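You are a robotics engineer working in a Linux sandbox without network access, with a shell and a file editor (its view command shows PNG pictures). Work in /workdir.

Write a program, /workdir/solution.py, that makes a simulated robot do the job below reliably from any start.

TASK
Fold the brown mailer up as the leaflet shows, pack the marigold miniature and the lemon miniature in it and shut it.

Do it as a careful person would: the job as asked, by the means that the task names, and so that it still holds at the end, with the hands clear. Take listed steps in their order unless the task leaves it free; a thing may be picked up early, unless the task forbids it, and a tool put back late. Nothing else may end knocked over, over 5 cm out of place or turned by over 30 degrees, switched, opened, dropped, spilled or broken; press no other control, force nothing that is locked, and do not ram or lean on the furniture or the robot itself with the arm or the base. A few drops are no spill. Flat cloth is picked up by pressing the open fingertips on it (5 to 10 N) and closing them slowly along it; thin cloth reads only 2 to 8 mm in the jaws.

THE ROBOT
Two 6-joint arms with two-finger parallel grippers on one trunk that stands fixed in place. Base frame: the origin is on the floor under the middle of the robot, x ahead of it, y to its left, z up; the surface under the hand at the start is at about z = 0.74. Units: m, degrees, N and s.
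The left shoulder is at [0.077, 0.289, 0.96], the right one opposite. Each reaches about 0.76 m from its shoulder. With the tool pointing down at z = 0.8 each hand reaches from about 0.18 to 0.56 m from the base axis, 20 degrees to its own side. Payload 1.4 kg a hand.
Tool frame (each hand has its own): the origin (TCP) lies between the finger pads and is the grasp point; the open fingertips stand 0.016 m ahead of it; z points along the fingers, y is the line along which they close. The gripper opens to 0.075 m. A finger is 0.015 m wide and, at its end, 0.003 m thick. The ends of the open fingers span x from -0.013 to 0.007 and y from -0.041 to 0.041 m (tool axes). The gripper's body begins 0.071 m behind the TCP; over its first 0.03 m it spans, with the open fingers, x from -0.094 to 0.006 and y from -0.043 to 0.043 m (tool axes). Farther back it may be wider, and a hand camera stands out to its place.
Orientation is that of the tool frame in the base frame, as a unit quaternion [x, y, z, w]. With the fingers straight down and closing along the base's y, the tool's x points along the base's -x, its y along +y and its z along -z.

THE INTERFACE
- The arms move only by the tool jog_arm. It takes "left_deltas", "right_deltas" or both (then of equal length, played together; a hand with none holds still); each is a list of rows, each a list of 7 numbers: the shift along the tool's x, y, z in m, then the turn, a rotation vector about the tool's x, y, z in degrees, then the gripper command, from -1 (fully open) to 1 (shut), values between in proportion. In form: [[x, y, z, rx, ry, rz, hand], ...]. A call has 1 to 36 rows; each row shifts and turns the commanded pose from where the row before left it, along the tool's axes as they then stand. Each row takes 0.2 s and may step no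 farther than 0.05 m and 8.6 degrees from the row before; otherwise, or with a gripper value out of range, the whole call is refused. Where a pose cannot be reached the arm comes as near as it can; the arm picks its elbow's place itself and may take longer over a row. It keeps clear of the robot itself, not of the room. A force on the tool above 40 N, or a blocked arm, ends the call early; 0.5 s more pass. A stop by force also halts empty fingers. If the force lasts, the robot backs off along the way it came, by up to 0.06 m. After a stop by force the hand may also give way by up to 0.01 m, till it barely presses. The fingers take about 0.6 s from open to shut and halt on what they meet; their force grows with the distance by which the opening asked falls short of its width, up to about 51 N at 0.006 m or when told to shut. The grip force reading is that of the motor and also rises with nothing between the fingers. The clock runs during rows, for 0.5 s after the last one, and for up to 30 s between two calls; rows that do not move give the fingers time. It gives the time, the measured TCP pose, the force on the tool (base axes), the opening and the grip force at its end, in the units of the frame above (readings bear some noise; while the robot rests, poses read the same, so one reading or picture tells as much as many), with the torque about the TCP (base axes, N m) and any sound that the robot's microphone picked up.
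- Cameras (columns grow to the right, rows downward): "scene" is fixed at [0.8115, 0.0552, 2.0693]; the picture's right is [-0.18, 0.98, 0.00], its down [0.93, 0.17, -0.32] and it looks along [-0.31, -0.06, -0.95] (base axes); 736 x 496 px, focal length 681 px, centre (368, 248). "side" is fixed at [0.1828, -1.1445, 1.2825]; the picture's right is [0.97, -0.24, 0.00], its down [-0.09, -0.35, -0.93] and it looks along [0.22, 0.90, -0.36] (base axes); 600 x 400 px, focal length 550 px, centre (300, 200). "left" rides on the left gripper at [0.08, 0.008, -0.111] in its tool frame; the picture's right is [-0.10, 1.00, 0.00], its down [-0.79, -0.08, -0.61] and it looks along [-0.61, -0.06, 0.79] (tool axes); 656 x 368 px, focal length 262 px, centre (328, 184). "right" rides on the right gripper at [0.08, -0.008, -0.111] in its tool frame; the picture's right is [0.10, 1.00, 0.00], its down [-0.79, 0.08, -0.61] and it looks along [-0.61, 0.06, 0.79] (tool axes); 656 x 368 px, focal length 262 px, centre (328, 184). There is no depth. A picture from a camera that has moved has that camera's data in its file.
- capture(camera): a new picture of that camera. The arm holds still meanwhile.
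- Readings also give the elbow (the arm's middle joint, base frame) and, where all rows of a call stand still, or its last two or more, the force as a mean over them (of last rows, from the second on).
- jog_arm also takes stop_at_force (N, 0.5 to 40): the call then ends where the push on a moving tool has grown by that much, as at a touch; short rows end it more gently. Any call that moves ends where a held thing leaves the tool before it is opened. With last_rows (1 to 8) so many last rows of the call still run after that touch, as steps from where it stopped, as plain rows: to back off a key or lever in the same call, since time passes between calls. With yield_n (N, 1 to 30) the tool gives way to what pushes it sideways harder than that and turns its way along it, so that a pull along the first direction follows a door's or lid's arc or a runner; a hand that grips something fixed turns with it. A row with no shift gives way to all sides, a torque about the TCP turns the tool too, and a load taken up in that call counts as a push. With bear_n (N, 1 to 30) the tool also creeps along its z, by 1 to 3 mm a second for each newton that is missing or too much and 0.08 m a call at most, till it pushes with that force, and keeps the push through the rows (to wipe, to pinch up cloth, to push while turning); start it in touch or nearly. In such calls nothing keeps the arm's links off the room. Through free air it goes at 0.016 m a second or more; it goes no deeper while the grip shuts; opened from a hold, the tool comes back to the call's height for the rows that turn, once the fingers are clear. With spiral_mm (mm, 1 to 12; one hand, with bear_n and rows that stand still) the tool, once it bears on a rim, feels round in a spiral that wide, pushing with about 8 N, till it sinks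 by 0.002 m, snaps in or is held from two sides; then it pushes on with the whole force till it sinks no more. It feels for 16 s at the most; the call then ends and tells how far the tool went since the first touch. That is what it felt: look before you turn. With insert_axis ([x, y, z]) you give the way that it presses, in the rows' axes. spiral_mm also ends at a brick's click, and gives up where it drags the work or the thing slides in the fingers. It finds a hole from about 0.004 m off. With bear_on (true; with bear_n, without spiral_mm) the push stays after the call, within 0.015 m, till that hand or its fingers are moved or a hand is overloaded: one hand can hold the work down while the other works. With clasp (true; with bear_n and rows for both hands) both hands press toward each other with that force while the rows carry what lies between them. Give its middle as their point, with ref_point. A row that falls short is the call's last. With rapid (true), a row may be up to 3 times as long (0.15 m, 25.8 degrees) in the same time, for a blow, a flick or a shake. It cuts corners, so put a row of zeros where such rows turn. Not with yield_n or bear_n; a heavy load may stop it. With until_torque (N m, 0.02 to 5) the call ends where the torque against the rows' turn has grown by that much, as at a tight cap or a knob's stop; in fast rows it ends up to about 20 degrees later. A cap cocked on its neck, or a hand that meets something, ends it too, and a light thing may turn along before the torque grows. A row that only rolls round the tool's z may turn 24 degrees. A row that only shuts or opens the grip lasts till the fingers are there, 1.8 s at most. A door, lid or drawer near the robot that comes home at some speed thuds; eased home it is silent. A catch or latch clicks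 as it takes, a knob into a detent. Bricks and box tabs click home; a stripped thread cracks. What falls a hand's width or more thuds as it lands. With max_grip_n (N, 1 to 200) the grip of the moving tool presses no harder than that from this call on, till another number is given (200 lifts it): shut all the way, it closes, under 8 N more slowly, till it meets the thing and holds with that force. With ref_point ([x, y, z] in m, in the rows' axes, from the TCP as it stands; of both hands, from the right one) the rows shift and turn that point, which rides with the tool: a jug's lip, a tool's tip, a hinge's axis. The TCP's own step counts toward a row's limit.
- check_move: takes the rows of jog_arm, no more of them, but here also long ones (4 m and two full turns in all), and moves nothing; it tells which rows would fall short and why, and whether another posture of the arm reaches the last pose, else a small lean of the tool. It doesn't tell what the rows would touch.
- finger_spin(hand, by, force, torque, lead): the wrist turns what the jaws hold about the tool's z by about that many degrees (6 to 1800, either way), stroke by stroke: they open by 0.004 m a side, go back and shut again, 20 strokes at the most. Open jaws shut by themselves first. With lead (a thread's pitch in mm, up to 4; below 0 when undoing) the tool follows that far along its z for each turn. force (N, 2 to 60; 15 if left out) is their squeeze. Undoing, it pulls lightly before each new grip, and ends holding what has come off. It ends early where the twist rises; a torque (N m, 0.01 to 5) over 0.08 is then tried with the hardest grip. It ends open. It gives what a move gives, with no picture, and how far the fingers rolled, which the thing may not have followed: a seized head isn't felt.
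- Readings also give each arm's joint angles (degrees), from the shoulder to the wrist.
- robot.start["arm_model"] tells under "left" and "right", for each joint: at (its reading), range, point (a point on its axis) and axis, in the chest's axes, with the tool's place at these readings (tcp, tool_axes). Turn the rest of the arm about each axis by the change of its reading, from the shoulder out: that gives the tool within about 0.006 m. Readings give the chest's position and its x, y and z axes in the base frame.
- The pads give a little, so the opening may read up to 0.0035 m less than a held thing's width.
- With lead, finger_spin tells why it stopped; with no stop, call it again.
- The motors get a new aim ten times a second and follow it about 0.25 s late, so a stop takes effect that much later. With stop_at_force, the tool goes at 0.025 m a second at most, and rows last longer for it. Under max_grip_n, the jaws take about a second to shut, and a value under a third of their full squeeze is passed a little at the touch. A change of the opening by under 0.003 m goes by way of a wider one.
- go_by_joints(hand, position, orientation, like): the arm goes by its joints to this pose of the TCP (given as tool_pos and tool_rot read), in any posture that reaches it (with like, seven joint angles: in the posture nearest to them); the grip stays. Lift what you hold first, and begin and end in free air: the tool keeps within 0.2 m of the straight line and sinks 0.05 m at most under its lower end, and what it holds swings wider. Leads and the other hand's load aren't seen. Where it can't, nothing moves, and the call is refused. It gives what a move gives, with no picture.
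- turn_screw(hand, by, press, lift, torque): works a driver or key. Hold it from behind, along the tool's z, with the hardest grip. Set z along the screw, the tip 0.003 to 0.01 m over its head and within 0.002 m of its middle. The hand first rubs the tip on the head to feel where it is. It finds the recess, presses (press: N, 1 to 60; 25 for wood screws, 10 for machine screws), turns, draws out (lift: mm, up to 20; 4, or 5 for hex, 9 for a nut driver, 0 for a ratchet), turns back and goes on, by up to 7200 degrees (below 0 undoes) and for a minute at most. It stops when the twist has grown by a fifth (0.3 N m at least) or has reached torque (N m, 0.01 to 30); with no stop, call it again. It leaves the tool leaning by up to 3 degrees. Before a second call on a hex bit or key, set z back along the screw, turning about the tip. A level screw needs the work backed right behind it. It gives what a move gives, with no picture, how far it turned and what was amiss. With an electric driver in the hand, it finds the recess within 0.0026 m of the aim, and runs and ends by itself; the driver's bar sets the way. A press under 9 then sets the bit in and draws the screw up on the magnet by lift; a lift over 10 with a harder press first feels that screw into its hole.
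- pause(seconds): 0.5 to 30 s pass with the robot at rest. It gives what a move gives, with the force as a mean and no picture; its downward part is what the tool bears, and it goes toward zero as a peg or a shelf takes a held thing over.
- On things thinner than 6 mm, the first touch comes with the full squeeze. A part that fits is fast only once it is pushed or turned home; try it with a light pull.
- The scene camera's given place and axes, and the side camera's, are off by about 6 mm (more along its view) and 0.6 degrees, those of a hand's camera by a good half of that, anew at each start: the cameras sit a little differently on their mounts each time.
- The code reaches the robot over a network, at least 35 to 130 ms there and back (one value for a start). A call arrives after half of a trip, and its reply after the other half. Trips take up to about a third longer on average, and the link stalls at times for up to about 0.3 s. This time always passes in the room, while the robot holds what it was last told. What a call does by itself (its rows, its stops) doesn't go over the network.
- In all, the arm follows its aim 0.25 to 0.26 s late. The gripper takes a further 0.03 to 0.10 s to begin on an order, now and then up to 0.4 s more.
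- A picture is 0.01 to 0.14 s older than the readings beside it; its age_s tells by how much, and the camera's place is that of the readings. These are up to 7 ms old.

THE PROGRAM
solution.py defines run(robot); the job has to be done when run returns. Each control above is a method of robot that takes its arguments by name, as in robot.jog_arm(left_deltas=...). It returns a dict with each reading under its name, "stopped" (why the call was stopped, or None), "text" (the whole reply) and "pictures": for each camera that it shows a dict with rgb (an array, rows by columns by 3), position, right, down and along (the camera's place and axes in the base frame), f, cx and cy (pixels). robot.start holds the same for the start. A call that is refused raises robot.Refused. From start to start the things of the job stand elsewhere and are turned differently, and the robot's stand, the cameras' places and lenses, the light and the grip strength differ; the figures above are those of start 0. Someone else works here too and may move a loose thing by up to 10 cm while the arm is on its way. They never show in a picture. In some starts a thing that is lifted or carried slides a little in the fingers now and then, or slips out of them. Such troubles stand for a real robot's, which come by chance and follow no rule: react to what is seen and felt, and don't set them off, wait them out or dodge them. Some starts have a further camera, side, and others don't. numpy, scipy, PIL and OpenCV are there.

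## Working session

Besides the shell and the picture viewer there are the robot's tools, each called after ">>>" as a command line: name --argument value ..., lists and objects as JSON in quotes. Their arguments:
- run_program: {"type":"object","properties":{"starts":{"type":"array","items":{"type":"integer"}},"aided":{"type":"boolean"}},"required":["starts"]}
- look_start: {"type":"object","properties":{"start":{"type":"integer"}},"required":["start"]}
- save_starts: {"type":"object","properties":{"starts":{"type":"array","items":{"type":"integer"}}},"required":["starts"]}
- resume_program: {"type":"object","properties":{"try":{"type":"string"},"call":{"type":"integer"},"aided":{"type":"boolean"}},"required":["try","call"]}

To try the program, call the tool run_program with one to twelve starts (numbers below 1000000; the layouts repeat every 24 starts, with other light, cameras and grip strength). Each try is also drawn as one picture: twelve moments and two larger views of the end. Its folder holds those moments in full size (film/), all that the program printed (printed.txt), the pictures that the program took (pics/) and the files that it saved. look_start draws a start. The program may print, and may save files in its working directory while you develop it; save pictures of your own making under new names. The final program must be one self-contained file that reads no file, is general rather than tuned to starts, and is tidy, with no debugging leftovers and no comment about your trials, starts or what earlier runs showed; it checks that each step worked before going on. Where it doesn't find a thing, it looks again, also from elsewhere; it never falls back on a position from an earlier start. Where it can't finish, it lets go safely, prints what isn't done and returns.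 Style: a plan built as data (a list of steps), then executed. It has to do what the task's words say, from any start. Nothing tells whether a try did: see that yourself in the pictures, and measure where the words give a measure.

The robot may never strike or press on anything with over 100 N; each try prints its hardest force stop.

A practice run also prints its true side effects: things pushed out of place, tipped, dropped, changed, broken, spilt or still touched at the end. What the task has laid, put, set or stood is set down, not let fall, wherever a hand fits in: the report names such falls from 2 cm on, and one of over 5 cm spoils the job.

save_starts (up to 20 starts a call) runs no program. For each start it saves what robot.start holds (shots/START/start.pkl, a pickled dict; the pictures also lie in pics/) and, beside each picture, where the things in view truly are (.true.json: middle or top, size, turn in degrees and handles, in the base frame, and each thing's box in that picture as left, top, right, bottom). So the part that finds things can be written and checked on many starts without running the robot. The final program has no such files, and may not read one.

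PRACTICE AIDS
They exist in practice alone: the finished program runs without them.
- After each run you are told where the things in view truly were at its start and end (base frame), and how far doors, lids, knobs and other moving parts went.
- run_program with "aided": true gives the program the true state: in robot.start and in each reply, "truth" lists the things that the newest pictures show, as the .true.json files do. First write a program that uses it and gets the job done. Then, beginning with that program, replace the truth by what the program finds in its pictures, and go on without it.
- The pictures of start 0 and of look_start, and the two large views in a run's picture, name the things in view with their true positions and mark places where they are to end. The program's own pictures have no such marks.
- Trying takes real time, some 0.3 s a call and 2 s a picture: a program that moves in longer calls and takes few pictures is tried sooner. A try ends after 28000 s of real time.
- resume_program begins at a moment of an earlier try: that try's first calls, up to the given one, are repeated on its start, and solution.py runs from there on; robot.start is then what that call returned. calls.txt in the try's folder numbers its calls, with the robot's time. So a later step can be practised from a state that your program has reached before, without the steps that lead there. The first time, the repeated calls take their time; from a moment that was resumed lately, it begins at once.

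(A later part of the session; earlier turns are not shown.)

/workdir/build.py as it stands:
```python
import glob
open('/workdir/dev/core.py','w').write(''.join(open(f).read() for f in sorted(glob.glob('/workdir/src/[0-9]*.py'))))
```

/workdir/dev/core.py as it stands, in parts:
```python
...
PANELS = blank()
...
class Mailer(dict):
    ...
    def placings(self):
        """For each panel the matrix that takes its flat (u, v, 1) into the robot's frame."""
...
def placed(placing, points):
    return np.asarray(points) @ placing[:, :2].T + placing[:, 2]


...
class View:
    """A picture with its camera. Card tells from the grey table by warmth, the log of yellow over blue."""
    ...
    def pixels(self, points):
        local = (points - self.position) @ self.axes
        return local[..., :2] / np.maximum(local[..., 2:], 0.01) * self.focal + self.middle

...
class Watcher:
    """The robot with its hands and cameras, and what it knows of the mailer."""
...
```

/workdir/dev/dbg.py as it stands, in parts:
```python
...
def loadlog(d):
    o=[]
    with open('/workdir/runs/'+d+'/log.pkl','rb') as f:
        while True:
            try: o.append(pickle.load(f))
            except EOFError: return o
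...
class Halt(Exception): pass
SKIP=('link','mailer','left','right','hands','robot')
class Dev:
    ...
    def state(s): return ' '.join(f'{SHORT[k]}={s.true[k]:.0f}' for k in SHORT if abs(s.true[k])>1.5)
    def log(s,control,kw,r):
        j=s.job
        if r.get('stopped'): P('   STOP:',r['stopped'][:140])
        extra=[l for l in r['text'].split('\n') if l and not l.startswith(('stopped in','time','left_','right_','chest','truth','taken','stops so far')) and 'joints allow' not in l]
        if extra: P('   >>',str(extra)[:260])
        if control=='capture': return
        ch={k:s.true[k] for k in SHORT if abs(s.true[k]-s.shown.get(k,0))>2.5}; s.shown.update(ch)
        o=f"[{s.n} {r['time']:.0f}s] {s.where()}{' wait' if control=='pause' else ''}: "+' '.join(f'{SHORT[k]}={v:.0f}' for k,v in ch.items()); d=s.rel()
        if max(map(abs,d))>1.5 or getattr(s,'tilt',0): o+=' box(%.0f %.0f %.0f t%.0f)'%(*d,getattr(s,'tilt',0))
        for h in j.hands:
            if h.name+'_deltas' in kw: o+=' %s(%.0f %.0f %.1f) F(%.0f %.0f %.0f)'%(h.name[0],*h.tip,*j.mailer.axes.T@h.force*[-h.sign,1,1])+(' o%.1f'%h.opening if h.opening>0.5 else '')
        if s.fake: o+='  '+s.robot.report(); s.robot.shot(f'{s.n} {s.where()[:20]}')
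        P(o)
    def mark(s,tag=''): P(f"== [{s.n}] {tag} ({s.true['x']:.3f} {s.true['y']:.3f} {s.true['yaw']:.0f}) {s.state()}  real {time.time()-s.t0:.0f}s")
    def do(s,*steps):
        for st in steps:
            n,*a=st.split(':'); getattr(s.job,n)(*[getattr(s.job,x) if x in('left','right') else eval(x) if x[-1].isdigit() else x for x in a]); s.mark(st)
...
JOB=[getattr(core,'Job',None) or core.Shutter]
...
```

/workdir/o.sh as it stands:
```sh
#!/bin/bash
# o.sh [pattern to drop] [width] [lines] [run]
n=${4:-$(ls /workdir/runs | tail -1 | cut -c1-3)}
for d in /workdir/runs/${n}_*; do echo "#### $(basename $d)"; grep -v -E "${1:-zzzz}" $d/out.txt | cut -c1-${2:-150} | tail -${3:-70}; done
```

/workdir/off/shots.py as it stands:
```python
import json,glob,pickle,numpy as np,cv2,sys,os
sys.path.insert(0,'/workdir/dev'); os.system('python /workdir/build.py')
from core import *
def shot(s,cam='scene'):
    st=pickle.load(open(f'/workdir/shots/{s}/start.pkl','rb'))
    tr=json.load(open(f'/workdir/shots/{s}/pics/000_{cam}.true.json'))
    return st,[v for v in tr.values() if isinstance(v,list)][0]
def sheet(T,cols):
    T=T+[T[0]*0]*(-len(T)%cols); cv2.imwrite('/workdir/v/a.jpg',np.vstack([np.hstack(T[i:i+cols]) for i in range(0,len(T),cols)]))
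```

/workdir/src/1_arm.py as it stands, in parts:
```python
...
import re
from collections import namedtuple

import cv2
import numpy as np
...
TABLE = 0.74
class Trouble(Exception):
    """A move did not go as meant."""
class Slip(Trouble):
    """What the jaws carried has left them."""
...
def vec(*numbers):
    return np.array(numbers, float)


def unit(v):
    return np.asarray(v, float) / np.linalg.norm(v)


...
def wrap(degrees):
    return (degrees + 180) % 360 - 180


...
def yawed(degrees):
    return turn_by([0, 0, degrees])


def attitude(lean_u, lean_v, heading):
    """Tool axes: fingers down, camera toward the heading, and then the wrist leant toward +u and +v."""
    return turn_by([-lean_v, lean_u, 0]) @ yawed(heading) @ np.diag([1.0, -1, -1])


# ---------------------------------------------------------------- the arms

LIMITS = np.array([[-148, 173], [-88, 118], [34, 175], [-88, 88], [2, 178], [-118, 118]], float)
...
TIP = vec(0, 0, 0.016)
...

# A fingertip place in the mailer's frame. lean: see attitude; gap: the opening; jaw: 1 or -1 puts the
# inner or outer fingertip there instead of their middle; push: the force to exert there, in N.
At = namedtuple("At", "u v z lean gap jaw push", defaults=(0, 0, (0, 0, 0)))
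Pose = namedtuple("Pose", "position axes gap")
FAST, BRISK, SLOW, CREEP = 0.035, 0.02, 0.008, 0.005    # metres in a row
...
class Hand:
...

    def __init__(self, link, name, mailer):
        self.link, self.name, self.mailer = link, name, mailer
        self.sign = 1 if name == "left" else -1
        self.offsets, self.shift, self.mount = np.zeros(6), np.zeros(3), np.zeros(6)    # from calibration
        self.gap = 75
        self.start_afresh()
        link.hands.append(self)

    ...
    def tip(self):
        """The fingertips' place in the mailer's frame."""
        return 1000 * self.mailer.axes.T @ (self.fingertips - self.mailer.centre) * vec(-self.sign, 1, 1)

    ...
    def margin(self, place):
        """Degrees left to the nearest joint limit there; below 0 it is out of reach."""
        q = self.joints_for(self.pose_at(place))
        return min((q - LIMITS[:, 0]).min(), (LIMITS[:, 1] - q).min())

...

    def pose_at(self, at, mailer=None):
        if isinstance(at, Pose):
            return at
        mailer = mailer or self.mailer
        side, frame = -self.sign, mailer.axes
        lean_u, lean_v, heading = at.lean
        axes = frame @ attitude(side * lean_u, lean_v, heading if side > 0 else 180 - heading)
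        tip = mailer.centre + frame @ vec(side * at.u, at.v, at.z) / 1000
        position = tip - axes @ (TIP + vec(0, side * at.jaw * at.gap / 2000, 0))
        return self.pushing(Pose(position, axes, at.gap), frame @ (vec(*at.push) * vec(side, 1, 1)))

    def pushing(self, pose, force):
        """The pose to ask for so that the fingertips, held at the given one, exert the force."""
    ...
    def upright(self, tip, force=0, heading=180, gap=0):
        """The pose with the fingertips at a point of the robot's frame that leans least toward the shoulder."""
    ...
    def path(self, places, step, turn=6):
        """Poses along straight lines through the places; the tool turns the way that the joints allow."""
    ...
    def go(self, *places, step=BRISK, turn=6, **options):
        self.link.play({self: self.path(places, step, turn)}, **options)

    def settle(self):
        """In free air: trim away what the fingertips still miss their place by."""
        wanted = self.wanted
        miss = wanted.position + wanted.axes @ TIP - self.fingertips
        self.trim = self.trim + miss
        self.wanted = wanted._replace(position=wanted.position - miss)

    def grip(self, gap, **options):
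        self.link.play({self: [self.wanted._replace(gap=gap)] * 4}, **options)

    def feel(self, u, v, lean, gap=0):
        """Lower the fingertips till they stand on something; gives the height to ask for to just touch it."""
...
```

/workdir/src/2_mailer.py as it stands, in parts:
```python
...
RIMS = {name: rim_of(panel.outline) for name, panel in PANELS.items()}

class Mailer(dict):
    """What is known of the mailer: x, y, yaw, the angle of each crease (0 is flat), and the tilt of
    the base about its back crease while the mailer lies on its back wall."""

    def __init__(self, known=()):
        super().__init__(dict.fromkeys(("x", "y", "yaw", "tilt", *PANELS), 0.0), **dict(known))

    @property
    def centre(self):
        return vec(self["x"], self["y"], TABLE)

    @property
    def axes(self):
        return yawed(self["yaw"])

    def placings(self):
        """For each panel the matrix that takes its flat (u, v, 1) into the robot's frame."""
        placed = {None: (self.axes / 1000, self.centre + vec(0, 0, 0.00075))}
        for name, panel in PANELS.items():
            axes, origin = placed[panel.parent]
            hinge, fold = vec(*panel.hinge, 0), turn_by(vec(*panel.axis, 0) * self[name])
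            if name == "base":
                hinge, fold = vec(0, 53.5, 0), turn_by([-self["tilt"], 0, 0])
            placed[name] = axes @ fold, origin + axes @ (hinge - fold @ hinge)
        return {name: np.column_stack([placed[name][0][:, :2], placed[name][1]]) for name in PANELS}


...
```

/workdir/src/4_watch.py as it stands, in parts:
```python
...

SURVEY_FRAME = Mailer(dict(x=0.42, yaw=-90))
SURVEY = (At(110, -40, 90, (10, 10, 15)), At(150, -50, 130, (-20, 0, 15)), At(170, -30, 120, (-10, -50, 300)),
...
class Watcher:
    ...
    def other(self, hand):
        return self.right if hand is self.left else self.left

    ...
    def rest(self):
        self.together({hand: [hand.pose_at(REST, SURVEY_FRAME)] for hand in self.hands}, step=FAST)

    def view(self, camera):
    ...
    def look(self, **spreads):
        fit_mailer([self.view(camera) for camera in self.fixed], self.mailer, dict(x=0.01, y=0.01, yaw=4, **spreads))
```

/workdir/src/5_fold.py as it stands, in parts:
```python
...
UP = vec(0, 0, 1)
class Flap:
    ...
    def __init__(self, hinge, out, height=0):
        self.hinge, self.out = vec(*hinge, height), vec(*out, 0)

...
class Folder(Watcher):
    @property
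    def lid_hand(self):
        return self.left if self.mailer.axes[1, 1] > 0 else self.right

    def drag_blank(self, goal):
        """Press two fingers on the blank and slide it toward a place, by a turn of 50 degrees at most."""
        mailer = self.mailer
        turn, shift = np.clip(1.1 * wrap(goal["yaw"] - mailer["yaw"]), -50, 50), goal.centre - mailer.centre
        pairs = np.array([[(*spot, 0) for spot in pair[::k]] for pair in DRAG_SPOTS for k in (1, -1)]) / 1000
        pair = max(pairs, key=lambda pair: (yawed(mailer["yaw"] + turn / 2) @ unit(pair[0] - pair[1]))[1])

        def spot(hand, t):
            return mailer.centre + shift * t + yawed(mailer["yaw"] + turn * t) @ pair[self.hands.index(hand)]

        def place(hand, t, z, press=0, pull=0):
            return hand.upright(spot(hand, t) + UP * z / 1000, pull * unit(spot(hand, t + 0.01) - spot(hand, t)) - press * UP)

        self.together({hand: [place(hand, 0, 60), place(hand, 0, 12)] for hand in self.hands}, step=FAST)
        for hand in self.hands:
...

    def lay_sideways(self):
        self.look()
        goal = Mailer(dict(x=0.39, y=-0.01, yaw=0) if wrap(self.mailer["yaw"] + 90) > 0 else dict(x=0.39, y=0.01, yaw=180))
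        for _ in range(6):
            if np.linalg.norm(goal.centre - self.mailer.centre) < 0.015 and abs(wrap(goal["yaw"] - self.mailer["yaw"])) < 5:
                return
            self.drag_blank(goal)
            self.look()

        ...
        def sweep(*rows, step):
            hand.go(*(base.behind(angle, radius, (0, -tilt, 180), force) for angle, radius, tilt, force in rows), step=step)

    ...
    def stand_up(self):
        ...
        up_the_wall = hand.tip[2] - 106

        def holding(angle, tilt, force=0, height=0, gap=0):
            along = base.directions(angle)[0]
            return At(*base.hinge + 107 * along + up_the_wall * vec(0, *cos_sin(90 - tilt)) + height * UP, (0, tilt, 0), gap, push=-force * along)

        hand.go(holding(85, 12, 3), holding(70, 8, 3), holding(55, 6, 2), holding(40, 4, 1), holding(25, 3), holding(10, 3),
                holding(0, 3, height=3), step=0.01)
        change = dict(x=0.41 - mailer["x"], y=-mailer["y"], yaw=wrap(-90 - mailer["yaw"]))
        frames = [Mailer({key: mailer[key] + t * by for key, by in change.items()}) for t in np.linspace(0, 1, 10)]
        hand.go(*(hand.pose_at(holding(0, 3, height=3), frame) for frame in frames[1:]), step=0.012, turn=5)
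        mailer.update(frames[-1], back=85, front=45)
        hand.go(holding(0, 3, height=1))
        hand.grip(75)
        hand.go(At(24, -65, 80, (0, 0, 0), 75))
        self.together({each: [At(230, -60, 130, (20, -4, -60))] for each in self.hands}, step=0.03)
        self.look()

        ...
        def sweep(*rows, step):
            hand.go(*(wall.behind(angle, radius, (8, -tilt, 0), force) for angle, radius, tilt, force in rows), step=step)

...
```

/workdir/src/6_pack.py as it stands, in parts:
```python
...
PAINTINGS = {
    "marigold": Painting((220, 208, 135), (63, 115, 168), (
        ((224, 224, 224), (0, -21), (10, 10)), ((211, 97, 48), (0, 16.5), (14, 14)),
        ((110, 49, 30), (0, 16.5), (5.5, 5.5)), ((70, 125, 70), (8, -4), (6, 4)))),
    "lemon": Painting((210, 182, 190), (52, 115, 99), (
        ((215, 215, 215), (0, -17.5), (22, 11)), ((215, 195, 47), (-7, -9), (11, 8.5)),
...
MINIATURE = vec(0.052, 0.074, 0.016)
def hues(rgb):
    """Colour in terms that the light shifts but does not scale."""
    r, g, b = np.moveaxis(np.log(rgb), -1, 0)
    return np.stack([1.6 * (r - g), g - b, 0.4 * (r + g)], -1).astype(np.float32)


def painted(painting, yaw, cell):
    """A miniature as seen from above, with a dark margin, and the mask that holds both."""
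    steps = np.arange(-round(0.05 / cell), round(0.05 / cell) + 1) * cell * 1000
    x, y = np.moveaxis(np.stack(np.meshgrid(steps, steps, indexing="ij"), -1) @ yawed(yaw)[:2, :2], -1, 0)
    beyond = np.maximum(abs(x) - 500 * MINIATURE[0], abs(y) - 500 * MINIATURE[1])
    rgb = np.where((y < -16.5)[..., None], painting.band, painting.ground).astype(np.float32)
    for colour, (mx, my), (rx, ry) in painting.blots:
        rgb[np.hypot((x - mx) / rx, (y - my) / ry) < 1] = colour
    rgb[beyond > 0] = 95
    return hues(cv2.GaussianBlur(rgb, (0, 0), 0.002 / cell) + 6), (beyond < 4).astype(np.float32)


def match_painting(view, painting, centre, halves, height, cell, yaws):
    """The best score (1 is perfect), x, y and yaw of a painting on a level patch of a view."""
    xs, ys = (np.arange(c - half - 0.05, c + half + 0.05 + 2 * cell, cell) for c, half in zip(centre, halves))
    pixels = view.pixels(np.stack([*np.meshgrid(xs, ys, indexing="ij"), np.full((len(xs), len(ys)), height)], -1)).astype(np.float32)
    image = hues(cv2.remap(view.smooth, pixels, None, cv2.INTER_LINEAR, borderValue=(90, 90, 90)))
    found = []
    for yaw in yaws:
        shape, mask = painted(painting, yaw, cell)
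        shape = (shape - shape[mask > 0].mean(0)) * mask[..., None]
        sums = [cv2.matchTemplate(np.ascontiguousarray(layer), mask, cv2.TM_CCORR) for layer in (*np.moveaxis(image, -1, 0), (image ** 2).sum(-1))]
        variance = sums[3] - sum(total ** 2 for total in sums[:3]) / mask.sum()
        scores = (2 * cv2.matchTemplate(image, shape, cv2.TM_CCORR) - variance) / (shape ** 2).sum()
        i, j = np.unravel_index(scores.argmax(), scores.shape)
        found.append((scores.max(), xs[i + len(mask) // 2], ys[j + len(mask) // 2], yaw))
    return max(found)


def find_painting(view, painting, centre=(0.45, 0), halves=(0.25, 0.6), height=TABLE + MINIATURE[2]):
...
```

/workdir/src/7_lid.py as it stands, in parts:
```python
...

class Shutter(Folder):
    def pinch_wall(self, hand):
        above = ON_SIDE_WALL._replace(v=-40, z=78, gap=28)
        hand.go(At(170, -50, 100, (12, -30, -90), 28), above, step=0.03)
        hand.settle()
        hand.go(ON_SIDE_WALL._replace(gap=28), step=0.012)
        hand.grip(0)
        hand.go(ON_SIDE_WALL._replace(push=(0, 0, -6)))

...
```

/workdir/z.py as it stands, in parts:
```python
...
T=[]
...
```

```bash
cd /workdir && python - <<'E'
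import re
p='src/1_arm.py'; s=open(p).read()
s=s.replace('''# ---------------------------------------------------------------- the arms
''','''class Frame(dict):
    """A place on the table: x, y and yaw."""

    @property
    def centre(self):
        return vec(self["x"], self["y"], TABLE)

    @property
    def axes(self):
        return yawed(self["yaw"])

    def toward(self, goal, share):
        return Frame(x=self["x"] + share * (goal["x"] - self["x"]), y=self["y"] + share * (goal["y"] - self["y"]),
                     yaw=self["yaw"] + share * wrap(goal["yaw"] - self["yaw"]))

    def near(self, other, distance, degrees):
        return np.linalg.norm(other.centre - self.centre) < distance and abs(wrap(other["yaw"] - self["yaw"])) < degrees


# ---------------------------------------------------------------- the arms
''')
s=s.replace("A fingertip place in the mailer's frame.","A fingertip place in the frame that the hand works in.")
s=s.replace('''    def __init__(self, link, name, mailer):
        self.link, self.name, self.mailer = link, name, mailer''','''    def __init__(self, link, name, frame):
        self.link, self.name, self.frame = link, name, frame''')
s=s.replace('''in the mailer's frame."""
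        return 1000 * self.mailer.axes.T @ (self.fingertips - self.mailer.centre)''','''in the frame that the hand works in."""
        return 1000 * self.frame.axes.T @ (self.fingertips - self.frame.centre)''')
s=s.replace('''    def pose_at(self, at, mailer=None):
        if isinstance(at, Pose):
            return at
        mailer = mailer or self.mailer
        side, frame = -self.sign, mailer.axes
        lean_u, lean_v, heading = at.lean
        axes = frame @ attitude(side * lean_u, lean_v, heading if side > 0 else 180 - heading)
        tip = mailer.centre + frame @ vec(side * at.u, at.v, at.z) / 1000
        position = tip - axes @ (TIP + vec(0, side * at.jaw * at.gap / 2000, 0))
        return self.pushing(Pose(position, axes, at.gap), frame @ (vec(*at.push) * vec(side, 1, 1)))
''','''    def pose_at(self, at, frame=None):
        if isinstance(at, Pose):
            return at
        side, frame = -self.sign, frame or self.frame
        lean_u, lean_v, heading = at.lean
        axes = frame.axes @ attitude(side * lean_u, lean_v, heading if side > 0 else 180 - heading)
        tip = frame.centre + frame.axes @ vec(side * at.u, at.v, at.z) / 1000
        position = tip - axes @ (TIP + vec(0, side * at.jaw * at.gap / 2000, 0))
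        return self.pushing(Pose(position, axes, at.gap), frame.axes @ (vec(*at.push) * vec(side, 1, 1)))

    @contextmanager
    def working_in(self, frame):
        usual, self.frame = self.frame, frame
        try:
            yield
        finally:
            self.frame = usual
''')
s=s.replace("from collections import namedtuple\n","from collections import namedtuple\nfrom contextlib import contextmanager\n")
open(p,'w').write(s)
p='src/2_mailer.py'; s=open(p).read()
s=s.replace("class Mailer(dict):","class Mailer(Frame):").replace('''    @property
    def centre(self):
        return vec(self["x"], self["y"], TABLE)

    @property
    def axes(self):
        return yawed(self["yaw"])

''','')
open(p,'w').write(s)
p='src/4_watch.py'; s=open(p).read()
s=s.replace("Mailer(dict(x=0.42, yaw=-90))","Frame(x=0.42, y=0, yaw=-90)")
open(p,'w').write(s)
p='src/5_fold.py'; s=open(p).read()
s=s.replace('''    def lay_sideways(self):
        self.look()
        goal = Mailer(dict(x=0.39, y=-0.01, yaw=0) if wrap(self.mailer["yaw"] + 90) > 0 else dict(x=0.39, y=0.01, yaw=180))
        for _ in range(6):
            if np.linalg.norm(goal.centre - self.mailer.centre) < 0.015 and abs(wrap(goal["yaw"] - self.mailer["yaw"])) < 5:
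                return
''','''    @property
    def sideways(self):
        return Frame(x=0.39, y=-0.01, yaw=0) if wrap(self.mailer["yaw"] + 90) > 0 else Frame(x=0.39, y=0.01, yaw=180)

    def lay_sideways(self):
        self.look()
        goal = self.sideways
        for _ in range(6):
            if self.mailer.near(goal, 0.015, 5):
                return
''')
s=s.replace('''        change = dict(x=0.41 - mailer["x"], y=-mailer["y"], yaw=wrap(-90 - mailer["yaw"]))
        frames = [Mailer({key: mailer[key] + t * by for key, by in change.items()}) for t in np.linspace(0, 1, 10)]
''','''        frames = [mailer.toward(Frame(x=0.41, y=0, yaw=-90), t) for t in np.linspace(0, 1, 10)]
''')
open(p,'w').write(s)
p='src/7_lid.py'; s=open(p).read()
s=s.replace("class Shutter(Folder)","class Shutter(Packer)")
open(p,'w').write(s)
p='dev/dbg.py'; s=open(p).read()
s=s.replace("SKIP=('link','mailer',","SKIP=('link','mailer','frame',")
s=s.replace("*j.mailer.axes.T@h.force","*h.frame.axes.T@h.force")
s=s.replace('''{s.state()}  real''','''{s.state()} {s.minis()} real''')
s=s.replace('''    def do(s,*steps):''','''    def minis(s):
        t=s.true; return ' '.join('%s(%.0f %.0f %.0f y%.0f t%.0f)'%(k[0],*1000*t.axes.T@(vec(*v[:3])-t.centre),wrap(v[3]-t['yaw']),v[4]) for k,v in s.things.items())
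    def do(s,*steps):''')
open(p,'w').write(s)
E
cat >> src/6_pack.py <<'E'


GRASP = At(0, -3, 0, (0, -32, -90), 75)
CAMERA_CORNER = vec(0.1, 0, -0.12)
IN_THE_TRAY = 35


class Packer(Folder):
    def locate(self, name, camera, **where):
        score, x, y, yaw = find_painting(self.view(camera), PAINTINGS[name], **where)
        return Frame(x=x, y=y, yaw=yaw) if score > 0.6 else None

    def search(self, name):
        """Where a miniature lies: by the scene camera, again with the arms out of the way, then from elsewhere."""
        found = self.locate(name, "scene")
        if not found:
            self.rest()
            for camera in (*self.fixed, "left", "right"):
                found = found or self.locate(name, camera)
        if not found:
            raise Trouble(f"the {name} miniature is nowhere to be seen")
        return found

    def graspable(self, hand, place):
        """The miniature's frame, turned so that the hand best reaches it from its -v end; None if it cannot."""
        def ease(frame):
            pose = hand.pose_at(GRASP, frame)
            x, y, _ = pose.position + pose.axes @ CAMERA_CORNER
            room = min(x - 0.22, 0.58 - abs(y), abs(y - self.mailer["y"]) - 0.17 if self.mailer["back"] > 30 else 1)
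            return min(hand.margin(pose), hand.margin(hand.pose_at(GRASP._replace(z=60), frame)), 4 + 500 * room)

        best = max((Frame(place, yaw=place["yaw"] + turn) for turn in (0, 180)), key=ease)
        return best if ease(best) > 4 else None

    def slide(self, hand, place, goal):
        """Press a fingertip on a miniature and draw it a little toward a place."""
        start, shift = place.centre + UP * MINIATURE[2], goal.centre - place.centre
        shift *= min(1, 0.07 / np.linalg.norm(shift))
        hand.go(hand.upright(start + 0.05 * UP), hand.upright(start + 0.012 * UP), step=FAST)
        hand.settle()
        hand.go(hand.upright(start), hand.upright(start, -5 * UP), hand.upright(start + shift, 2 * unit(shift) - 5 * UP), step=CREEP)
        hand.go(hand.upright(hand.fingertips), hand.upright(hand.fingertips + 0.05 * UP), step=SLOW)

    def reach_for(self, name):
        """Bring a hand over a miniature, till its own camera agrees on where that lies."""
        place = self.search(name)
        for _ in range(6):
            hand = self.left if place["y"] > self.mailer["y"] else self.right
            frame = self.graspable(hand, place)
            if frame:
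                hand.go(*(hand.pose_at(GRASP._replace(z=z), frame) for z in (90, 60)), step=FAST)
                hand.settle()
                seen = self.locate(name, hand.name, centre=place.centre, halves=(0.12, 0.12))
                if seen and seen.near(place, 0.015, 10):
                    return hand, Frame(seen, yaw=frame["yaw"] + wrap(seen["yaw"] - place["yaw"]))
            else:
                self.slide(hand, place, Frame(x=0.44, y=hand.sign * 0.36))
                seen = None
            if not seen:
                self.rest()
            place = seen or self.search(name)
        raise Trouble(f"could not get a hand to the {name} miniature")

    def pick(self, name):
        """Gives the hand that holds the miniature, and the hand's place when the miniature stands on the table."""
        hand, frame = self.reach_for(name)
        with hand.working_in(frame):
            hand.go(GRASP._replace(z=28))
            hold = GRASP._replace(z=hand.feel(*GRASP[:2], GRASP.lean, GRASP.gap) + 2)
            hand.go(hold, step=CREEP)
            hand.grip(0, max_grip_n=35)
            hold = hold._replace(gap=0)
            hand.go(hold._replace(z=25), step=SLOW, carrying=True)
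        self.check_hold(hand)
        return hand, hold

    def check_hold(self, hand):
        if abs(hand.opening - 1000 * MINIATURE[0]) > 5:
            raise Slip("the jaws do not hold the miniature")

    def set_down(self, hand, hold):
        self.check_hold(hand)
        hand.go(hold._replace(z=hold.z + 12), step=SLOW, carrying=True)
        hand.go(hold._replace(z=hold.z - 1), step=CREEP, carrying=True)
        hand.grip(64, max_grip_n=200)
        hand.go(hold._replace(v=hold.v - 4, z=30, gap=64), hold._replace(v=hold.v - 14, z=80, gap=64), step=0.012)

    def room_at(self, x, y):
        """How far a place lies from what the blank and the hands will sweep."""
        outline = np.vstack([rim[::3, :2] for rim in RIMS.values()]) / 1000
        frames = [self.mailer.toward(self.sideways, t) for t in np.linspace(0, 1, 8)]
        swept = np.vstack([outline @ frame.axes[:2, :2].T + frame.centre[:2] for frame in frames])
        return min(np.linalg.norm(swept - (x, y), axis=1).min(), abs(y) - 0.2)

    def set_aside(self, name):
        """Move a miniature out of the way if it lies in it."""
        place = self.search(name)
        if self.room_at(place["x"], place["y"]) > 0.08:
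            return
        hand, hold = self.pick(name)
        spots = [(x, hand.sign * y) for y in (0.36, 0.4, 0.44, 0.48) for x in (0.45, 0.49, 0.53)]
        x, y = max(spots, key=lambda spot: min(self.room_at(*spot), 0.12))
        with hand.working_in(Frame(x=x, y=y, yaw=-90)):
            hand.go(hold._replace(z=25), carrying=True)
            self.set_down(hand, hold)
        self.rest()

    def pack(self, name):
        self.look()
        hand, hold = self.pick(name)
        hand.go(hold._replace(u=190, v=-25, z=30), hold._replace(u=150, v=-20, z=78), hold._replace(u=IN_THE_TRAY, v=-8, z=78), carrying=True)
        hand.settle()
        self.set_down(hand, hold._replace(u=IN_THE_TRAY, v=-4, z=hold.z + 1.5))
        print(self.locate(name, hand.name, centre=self.mailer.centre, halves=(0.07, 0.1)))
        hand.go(At(170, -50, 100, GRASP.lean, 64))
E
python build.py; cat > solution.py <<'E'
import sys; sys.path.insert(0,'/workdir/dev')
from dbg import *
@guard
def run(robot):
    d=Dev(robot,('067_start4',253),truth='only'); j=d.job
    d.do('pack:marigold','pack:lemon','look')
E
```

```text
(no output)
```

>>> resume_program --try "067_start4" --call 253 --aided true

```text
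start 4: the program ran to its end; ended at 600 s after 46 calls; force stops 0; side effects: none; picture: runs/068_start4/film.png
truly, at the start (base frame, m): brown mailer middle [0.454, 0.009, 0.741], turned -48.0 degrees; marigold miniature middle [0.494, 0.405, 0.748], turned 73.0 degrees; brown mailer inside top [0.457, 0.012, 0.742], turned -48.0 degrees; lemon miniature middle [0.462, -0.319, 0.748], turned -31.0 degrees; brown mailer front wall middle [0.394, -0.045, 0.741], turned to 0.0 degrees (shut 90.0, open 0.0); brown mailer left front ear middle [0.32, 0.038, 0.741], turned to -0.0 degrees (shut 90.0, open 0.0); brown mailer right front ear middle [0.47, -0.127, 0.741], turned to -0.0 degrees (shut 90.0, open 0.0); brown mailer left inner wall middle [0.335, 0.139, 0.741], turned to 0.0 degrees (shut 90.0, open 0.0); brown mailer left wall top middle [0.354, 0.118, 0.741], turned to 0.0 degrees (shut 90.0, open 0.0); brown mailer left outer wall middle [0.374, 0.096, 0.741], turned to -0.0 degrees (shut 90.0, open 0.0); brown mailer left back ear middle [0.437, 0.145, 0.741], turned to 0.0 degrees (shut 90.0, open 0.0); brown mailer right outer wall middle [0.533, -0.078, 0.741], turned to -0.0 degrees (shut 90.0, open 0.0); brown mailer right wall top middle [0.553, -0.1, 0.741], turned to 0.0 degrees (shut 90.0, open 0.0); brown mailer right inner wall middle [0.572, -0.121, 0.741], turned to 0.0 degrees (shut 90.0, open 0.0); brown mailer back wall middle [0.513, 0.063, 0.741], turned to -0.0 degrees (shut 90.0, open 0.0); brown mailer left lid wing middle [0.504, 0.193, 0.741], turned to 0.0 degrees (shut 90.0, open 0.0)
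truly, at the end (base frame, m): brown mailer middle [0.429, -0.004, 0.741], turned -89.0 degrees; marigold miniature middle [0.43, 0.034, 0.75], turned 92.0 degrees; brown mailer inside top [0.433, -0.004, 0.742], turned -89.0 degrees; lemon miniature middle [0.462, -0.319, 0.748], turned -31.0 degrees; brown mailer right lid wing middle [0.484, -0.106, 0.849], turned to 0.7 degrees (shut 90.0, open 0.0); brown mailer left lid wing middle [0.482, 0.099, 0.849], turned to 0.9 degrees (shut 90.0, open 0.0); brown mailer right wall top middle [0.43, -0.092, 0.795], turned to 89.8 degrees (shut 90.0, open 0.0); brown mailer right front ear middle [0.397, -0.093, 0.768], turned to 89.4 degrees (shut 90.0, open 0.0); brown mailer left wall top middle [0.428, 0.085, 0.795], turned to 87.6 degrees (shut 90.0, open 0.0); brown mailer left front ear middle [0.395, 0.085, 0.768], turned to 89.4 degrees (shut 90.0, open 0.0); brown mailer right outer wall middle [0.43, -0.095, 0.768], turned to 89.5 degrees (shut 90.0, open 0.0); brown mailer left outer wall middle [0.428, 0.087, 0.768], turned to 89.5 degrees (shut 90.0, open 0.0); brown mailer right inner wall middle [0.43, -0.09, 0.769], turned to 90.5 degrees (shut 90.0, open 0.0); brown mailer left inner wall middle [0.428, 0.082, 0.769], turned to 91.8 degrees (shut 90.0, open 0.0); brown mailer right back ear middle [0.462, -0.092, 0.768], turned to 89.4 degrees (shut 90.0, open 0.0); brown mailer left back ear middle [0.46, 0.085, 0.768], turned to 89.4 degrees (shut 90.0, open 0.0)
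truly, parts that move: brown mailer front wall turns from 90 (shut) to 0 (open) degrees: 0 at the start, 0 to 85.1 on the way, 85.1 at the end; brown mailer left front ear turns from 90 (shut) to 0 (open) degrees: -0 at the start, -0 to 89.4 on the way, 89.4 at the end; brown mailer right front ear turns from 90 (shut) to 0 (open) degrees: -0 at the start, -0 to 91.6 on the way, 89.4 at the end; brown mailer left inner wall turns from 90 (shut) to 0 (open) degrees: 0 at the start, 0 to 91.9 on the way, 91.8 at the end; brown mailer left wall top turns from 90 (shut) to 0 (open) degrees: 0 at the start, 0 to 87.7 on the way, 87.6 at the end; brown mailer left outer wall turns from 90 (shut) to 0 (open) degrees: -0 at the start, -0 to 89.5 on the way, 89.5 at the end; brown mailer left back ear turns from 90 (shut) to 0 (open) degrees: 0 at the start, 0 to 89.4 on the way, 89.4 at the end; brown mailer right outer wall turns from 90 (shut) to 0 (open) degrees: -0 at the start, -0 to 90.5 on the way, 89.5 at the end
None
```

```bash
cd /workdir && ./o.sh zzzz 170 60; ls runs/068_start4/pics; python z.py left 0 0 656 368 1 2 2
```

```text
#### 068_start4
[256 532s] reach_for<pick: F=85 B=85 L=9 lfe=89 lbe=89 lo=90 lt=88 li=92 rfe=89 rbe=89 ro=90 rt=90 ri=91 l(410 73 59.5) F(1 -1 2) o75.0
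[258 533s] pick<pack:  l(1 -1 27.8) F(-0 -0 3) o75.0
[259 534s] feel<pick:  l(1 -0 15.9) F(-1 -0 3) o75.0
[260 535s] feel<pick:  l(0 -2 7.6) F(-0 0 4) o75.0
[261 536s] feel<pick:  l(1 -2 4.1) F(0 0 4) o75.0
[262 536s] feel<pick:  l(0 -2 2.0) F(0 -0 3) o75.0
[263 537s] feel<pick:  l(1 -2 -0.3) F(-3 -5 7) o74.9
[264 538s] pick<pack:  l(2 -1 2.6) F(3 4 -4) o75.0
[265 541s] grip<pick:  l(1 -1 3.1) F(1 2 0) o51.2
[266 542s] pick<pack:  l(2 -2 24.5) F(-1 1 -5) o51.2
[267 547s] pack:  l(34 -4 79.0) F(4 -3 1) o51.2
[268 549s] set_down<pack:  l(39 -7 15.6) F(-0 0 3) o51.2
[269 550s] set_down<pack:  l(36 -4 6.9) F(2 -5 14) o51.2
[270 552s] grip<set_down:  box(-5 -1 -1 t0) l(37 -3 5.0) F(4 -6 5) o64.1
[271 554s] set_down<pack:  box(-5 -1 -1 t0) l(36 -18 78.9) F(0 2 -3) o64.3
[273 557s] pack: L=6 box(-5 -1 -1 t0) l(172 -52 98.8) F(-3 4 -1) o64.3
== [273] pack:marigold (0.438 -0.001 -89) F=84 B=87 L=6 lfe=89 lbe=89 lo=90 lt=88 li=92 rfe=89 rbe=89 ro=90 rt=90 ri=90 m(-38 2 10 y-179 t0) l(316 27 8 y58 t0) real 55s
[276 560s] reach_for<pick: L=9 r(316 22 60.8) F(-1 -0 2) o74.6
[278 564s] rest<reach_for:  l(405 -134 214.7) F(-2 -4 -3) r(397 -140 214.2) F(-0 1 -2)
[280 568s] reach_for<pick:  r(317 27 60.4) F(1 -1 3) o74.9
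[282 571s] rest<reach_for:  l(405 -133 215.0) F(-2 -3 -2) r(398 -142 213.1) F(-1 0 -2)
[284 575s] reach_for<pick:  r(318 22 58.8) F(-1 -1 2) o74.5
[286 578s] rest<reach_for:  l(405 -133 215.1) F(-1 -2 -1) r(398 -140 214.8) F(0 0 -3)
[288 582s] reach_for<pick:  r(316 29 61.6) F(1 0 2) o75.0
[290 586s] rest<reach_for:  l(405 -133 215.1) F(-1 -1 -1) r(399 -142 212.6) F(-0 -0 -3)
[292 590s] reach_for<pick:  r(319 22 59.1) F(0 0 2) o74.9
[294 593s] rest<reach_for:  l(405 -133 215.1) F(-0 -1 -1) r(397 -140 214.6) F(1 1 -3)
[296 597s] reach_for<pick:  r(316 25 59.4) F(1 -0 2) o74.9
[298 600s] rest<reach_for:  l(405 -133 215.0) F(0 -1 -1) r(398 -141 214.7) F(-0 2 -3)
TROUBLE could not get a hand to the lemon miniature
308_scene.json
308_scene.png
309_scene.json
309_scene.png
311_left.json
311_left.png
326_left.json
326_left.png
329_scene.json
329_scene.png
330_scene.json
330_scene.png
332_right.json
332_right.png
334_scene.json
334_scene.png
336_right.json
336_right.png
338_scene.json
338_scene.png
340_right.json
340_right.png
342_scene.json
342_scene.png
344_right.json
344_right.png
346_scene.json
346_scene.png
348_right.json
348_right.png
350_scene.json
350_scene.png
352_right.json
352_right.png
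354_scene.json
354_scene.png
```

View /workdir/v/a.jpg

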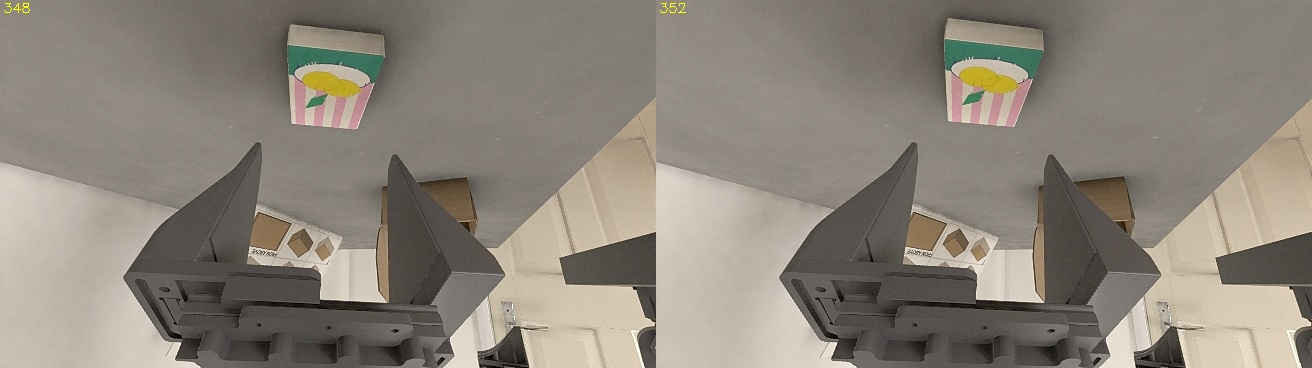

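```bash
cd /workdir; python z.py right 0 0 656 368 1 2 2 runs/068_start4
```

```text
(no output)
```

View /workdir/v/a.jpg

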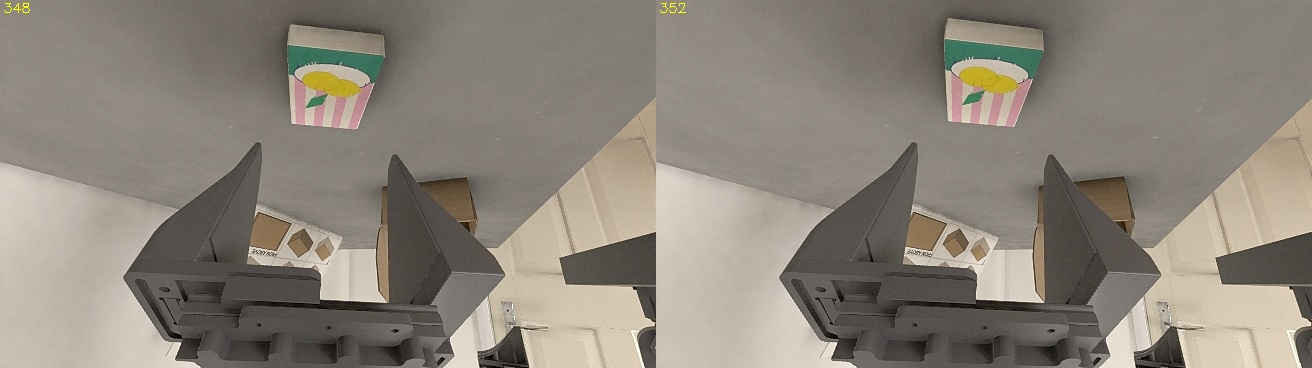

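```bash
cd /workdir && cat runs/068_start4/pics/352_right.json | head -c 600; cat > off/replay.py <<'E'
"rebuild the views of a logged run"
import sys,os,glob,json; sys.path.insert(0,'/workdir/off')
from shots import *
import dbg,core
from PIL import Image
np.set_printoptions(precision=3,suppress=True,linewidth=200)
def captures(run):
    L=[e for e in dbg.loadlog(run) if e['control']=='capture']
    F=[f for f in sorted(glob.glob(f'/workdir/runs/{run}/pics/*.png')) if not os.path.basename(f).startswith('000')]
    out=[]; k=0
    for e in L:
        while k<len(F) and not F[k].endswith(e['camera']+'.png'): k+=1
        if k<len(F): out.append((e,F[k])); k+=1
    return out
def job_of(e):
    j=dbg.JOB[0](type('R',(),dict(start={'pictures':{},**e['readings']})))
    j.mailer.update(e['mailer']); vars(j).update(e['job'])
    for h in j.hands: vars(h).update(e['hands'][h.name])
    return j
def view_of(e,f):
    j=job_of(e); c=json.load(open(f[:-4]+'.json')); c['rgb']=np.asarray(Image.open(f).convert('RGB'))
    j.link.call=lambda *a,**k:{'pictures':{e['camera']:c}}
    return j,core.Watcher.view(j,e['camera'])
def overlay(v,m,col=(0,255,0),im=None,k=1):
    im=cv2.resize(v.rgb[...,::-1],None,fx=k,fy=k,interpolation=cv2.INTER_CUBIC) if im is None else im; pl=Mailer(m).placings()
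    for n,p in PANELS.items(): cv2.polylines(im,[np.round(((v.pixels(placed(pl[n],p.outline))+0.5)*k-0.5)*8).astype('i4')],True,col,1,cv2.LINE_AA,3)
    return im
E
python - <<'E'
import sys; sys.path.insert(0,'off')
from replay import *
T=[]
for e,f in captures('068_start4'):
    j,v=view_of(e,f); n='lemon' if e['n']>273 else 'marigold'; t=e['things'][n]
    r=find_painting(v,PAINTINGS[n],t[:2],(0.12,0.12)); print(e['n'],f[-14:],np.array(r),np.array(t))
    if e['camera']!='scene':
        g=np.arange(-0.17,0.17,0.001); px=v.pixels(np.stack([*np.meshgrid(t[0]-g,t[1]-g,indexing='ij'),np.full((len(g),len(g)),0.756)],-1))
        T.append(cv2.remap(v.rgb,px[...,0].astype('f4'),px[...,1].astype('f4'),cv2.INTER_LINEAR)[...,::-1].copy())
sheet(T[:4],4)
E
```

```text
{"position": [0.4102, -0.4412, 0.8633], "right": [-0.9158, 0.4008, -0.0249], "down": [0.1148, 0.3207, 0.9402], "along": [0.3848, 0.8582, -0.3397], "f": 262.4, "cx": 328.0, "cy": 184.0, "age_s": 0.044}254 /308_scene.png [ 0.925  0.505  0.408 73.5  ] [ 0.502  0.409  0.748 73.164  0.   ]
255 /309_scene.png [ 0.924  0.505  0.408 73.5  ] [ 0.502  0.409  0.748 73.164  0.   ]
257 s/311_left.png [ 0.61   0.498  0.41  73.5  ] [ 0.502  0.409  0.748 73.164  0.   ]
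272 s/326_left.png [ 0.55   0.443  0.036 91.5  ] [ 0.439  0.037  0.75  92.164  0.   ]
274 /329_scene.png [  0.91    0.472  -0.316 -31.5  ] [  0.472  -0.316   0.748 -30.836   0.   ]
275 /330_scene.png [  0.91    0.472  -0.316 -31.5  ] [  0.472  -0.316   0.748 -30.836   0.   ]
277 /332_right.png [  0.6     0.472  -0.32  -31.5  ] [  0.472  -0.316   0.748 -30.836   0.   ]
279 /334_scene.png [  0.93    0.471  -0.315 -30.   ] [  0.472  -0.316   0.748 -30.836   0.   ]
281 /336_right.png [  0.571   0.471  -0.319 -31.5  ] [  0.472  -0.316   0.748 -30.836   0.   ]
283 /338_scene.png [  0.93    0.471  -0.315 -30.   ] [  0.472  -0.316   0.748 -30.836   0.   ]
285 /340_right.png [  0.588   0.471  -0.319 -31.5  ] [  0.472  -0.316   0.748 -30.836   0.   ]
287 /342_scene.png [  0.93    0.471  -0.315 -30.   ] [  0.472  -0.316   0.748 -30.836   0.   ]
289 /344_right.png [  0.574   0.472  -0.319 -31.5  ] [  0.472  -0.316   0.748 -30.836   0.   ]
291 /346_scene.png [  0.931   0.471  -0.315 -30.   ] [  0.472  -0.316   0.748 -30.836   0.   ]
293 /348_right.png [  0.603   0.471  -0.319 -31.5  ] [  0.472  -0.316   0.748 -30.836   0.   ]
295 /350_scene.png [  0.93    0.471  -0.315 -30.   ] [  0.472  -0.316   0.748 -30.836   0.   ]
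297 /352_right.png [  0.596   0.472  -0.319 -31.5  ] [  0.472  -0.316   0.748 -30.836   0.   ]
299 /354_scene.png [  0.93    0.471  -0.315 -30.   ] [  0.472  -0.316   0.748 -30.836   0.   ]
```

View /workdir/v/a.jpg

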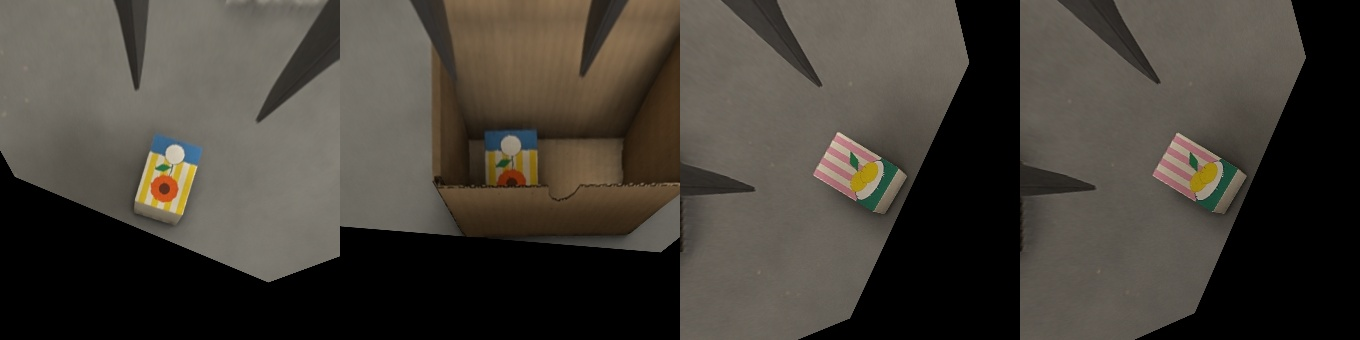

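```bash
cd /workdir && python - <<'E'
p='src/6_pack.py'; s=open(p).read()
s=s.replace("0.002 / cell) + 6)","0.003 / cell) + 6)")
s=s.replace("image = hues(cv2.remap(view.smooth, pixels, None, cv2.INTER_LINEAR, borderValue=(90, 90, 90)))","image = hues(cv2.GaussianBlur(cv2.remap(view.smooth, pixels, None, cv2.INTER_LINEAR, borderValue=(90, 90, 90)), (0, 0), 0.0025 / cell))")
s=s.replace("(beyond < 4)","(beyond < 3)")
open(p,'w').write(s)
E
python - <<'E'
import sys; sys.path.insert(0,'off')
from replay import *
for e,f in captures('068_start4')[1:9]:
    j,v=view_of(e,f); n='lemon' if e['n']>273 else 'marigold'; t=e['things'][n]
    r=find_painting(v,PAINTINGS[n],t[:2],(0.12,0.12)); print(e['n'],f[-14:],np.array(r),np.array(t))
o=[]
for s in range(24):
    st,tr=shot(s); v=View(st['pictures']['scene'])
    for t in tr:
        if 'miniature' in t['name'] and 'goal' not in t['name']:
            sc,x,y,yaw=find_painting(v,PAINTINGS[t['name'].split()[0]]); o.append((np.hypot(x-t['centre'][0],y-t['centre'][1])<0.03,round(float(sc),2)))
print(sorted(b for a,b in o if a),sorted(b for a,b in o if not a))
E
```

```text
255 /309_scene.png [ 0.964  0.505  0.408 73.5  ] [ 0.502  0.409  0.748 73.164  0.   ]
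257 s/311_left.png [ 0.888  0.498  0.41  73.5  ] [ 0.502  0.409  0.748 73.164  0.   ]
272 s/326_left.png [ 0.767  0.444  0.036 91.5  ] [ 0.439  0.037  0.75  92.164  0.   ]
274 /329_scene.png [  0.956   0.472  -0.316 -31.5  ] [  0.472  -0.316   0.748 -30.836   0.   ]
275 /330_scene.png [  0.956   0.472  -0.316 -31.5  ] [  0.472  -0.316   0.748 -30.836   0.   ]
277 /332_right.png [  0.859   0.472  -0.32  -31.5  ] [  0.472  -0.316   0.748 -30.836   0.   ]
279 /334_scene.png [  0.971   0.471  -0.315 -30.   ] [  0.472  -0.316   0.748 -30.836   0.   ]
281 /336_right.png [  0.851   0.471  -0.319 -30.   ] [  0.472  -0.316   0.748 -30.836   0.   ]
[0.52, 0.72, 0.72, 0.83, 0.84, 0.88, 0.88, 0.92, 0.93, 0.94, 0.94, 0.94, 0.95, 0.96, 0.96, 0.96, 0.96, 0.96, 0.96, 0.96, 0.96, 0.96, 0.96, 0.96, 0.96, 0.96, 0.96, 0.96, 0.96, 0.96, 0.96, 0.96, 0.96, 0.97, 0.97, 0.97, 0.97, 0.97, 0.97, 0.97, 0.97, 0.97] [0.39, 0.42, 0.42, 0.47, 0.51, 0.52]
```

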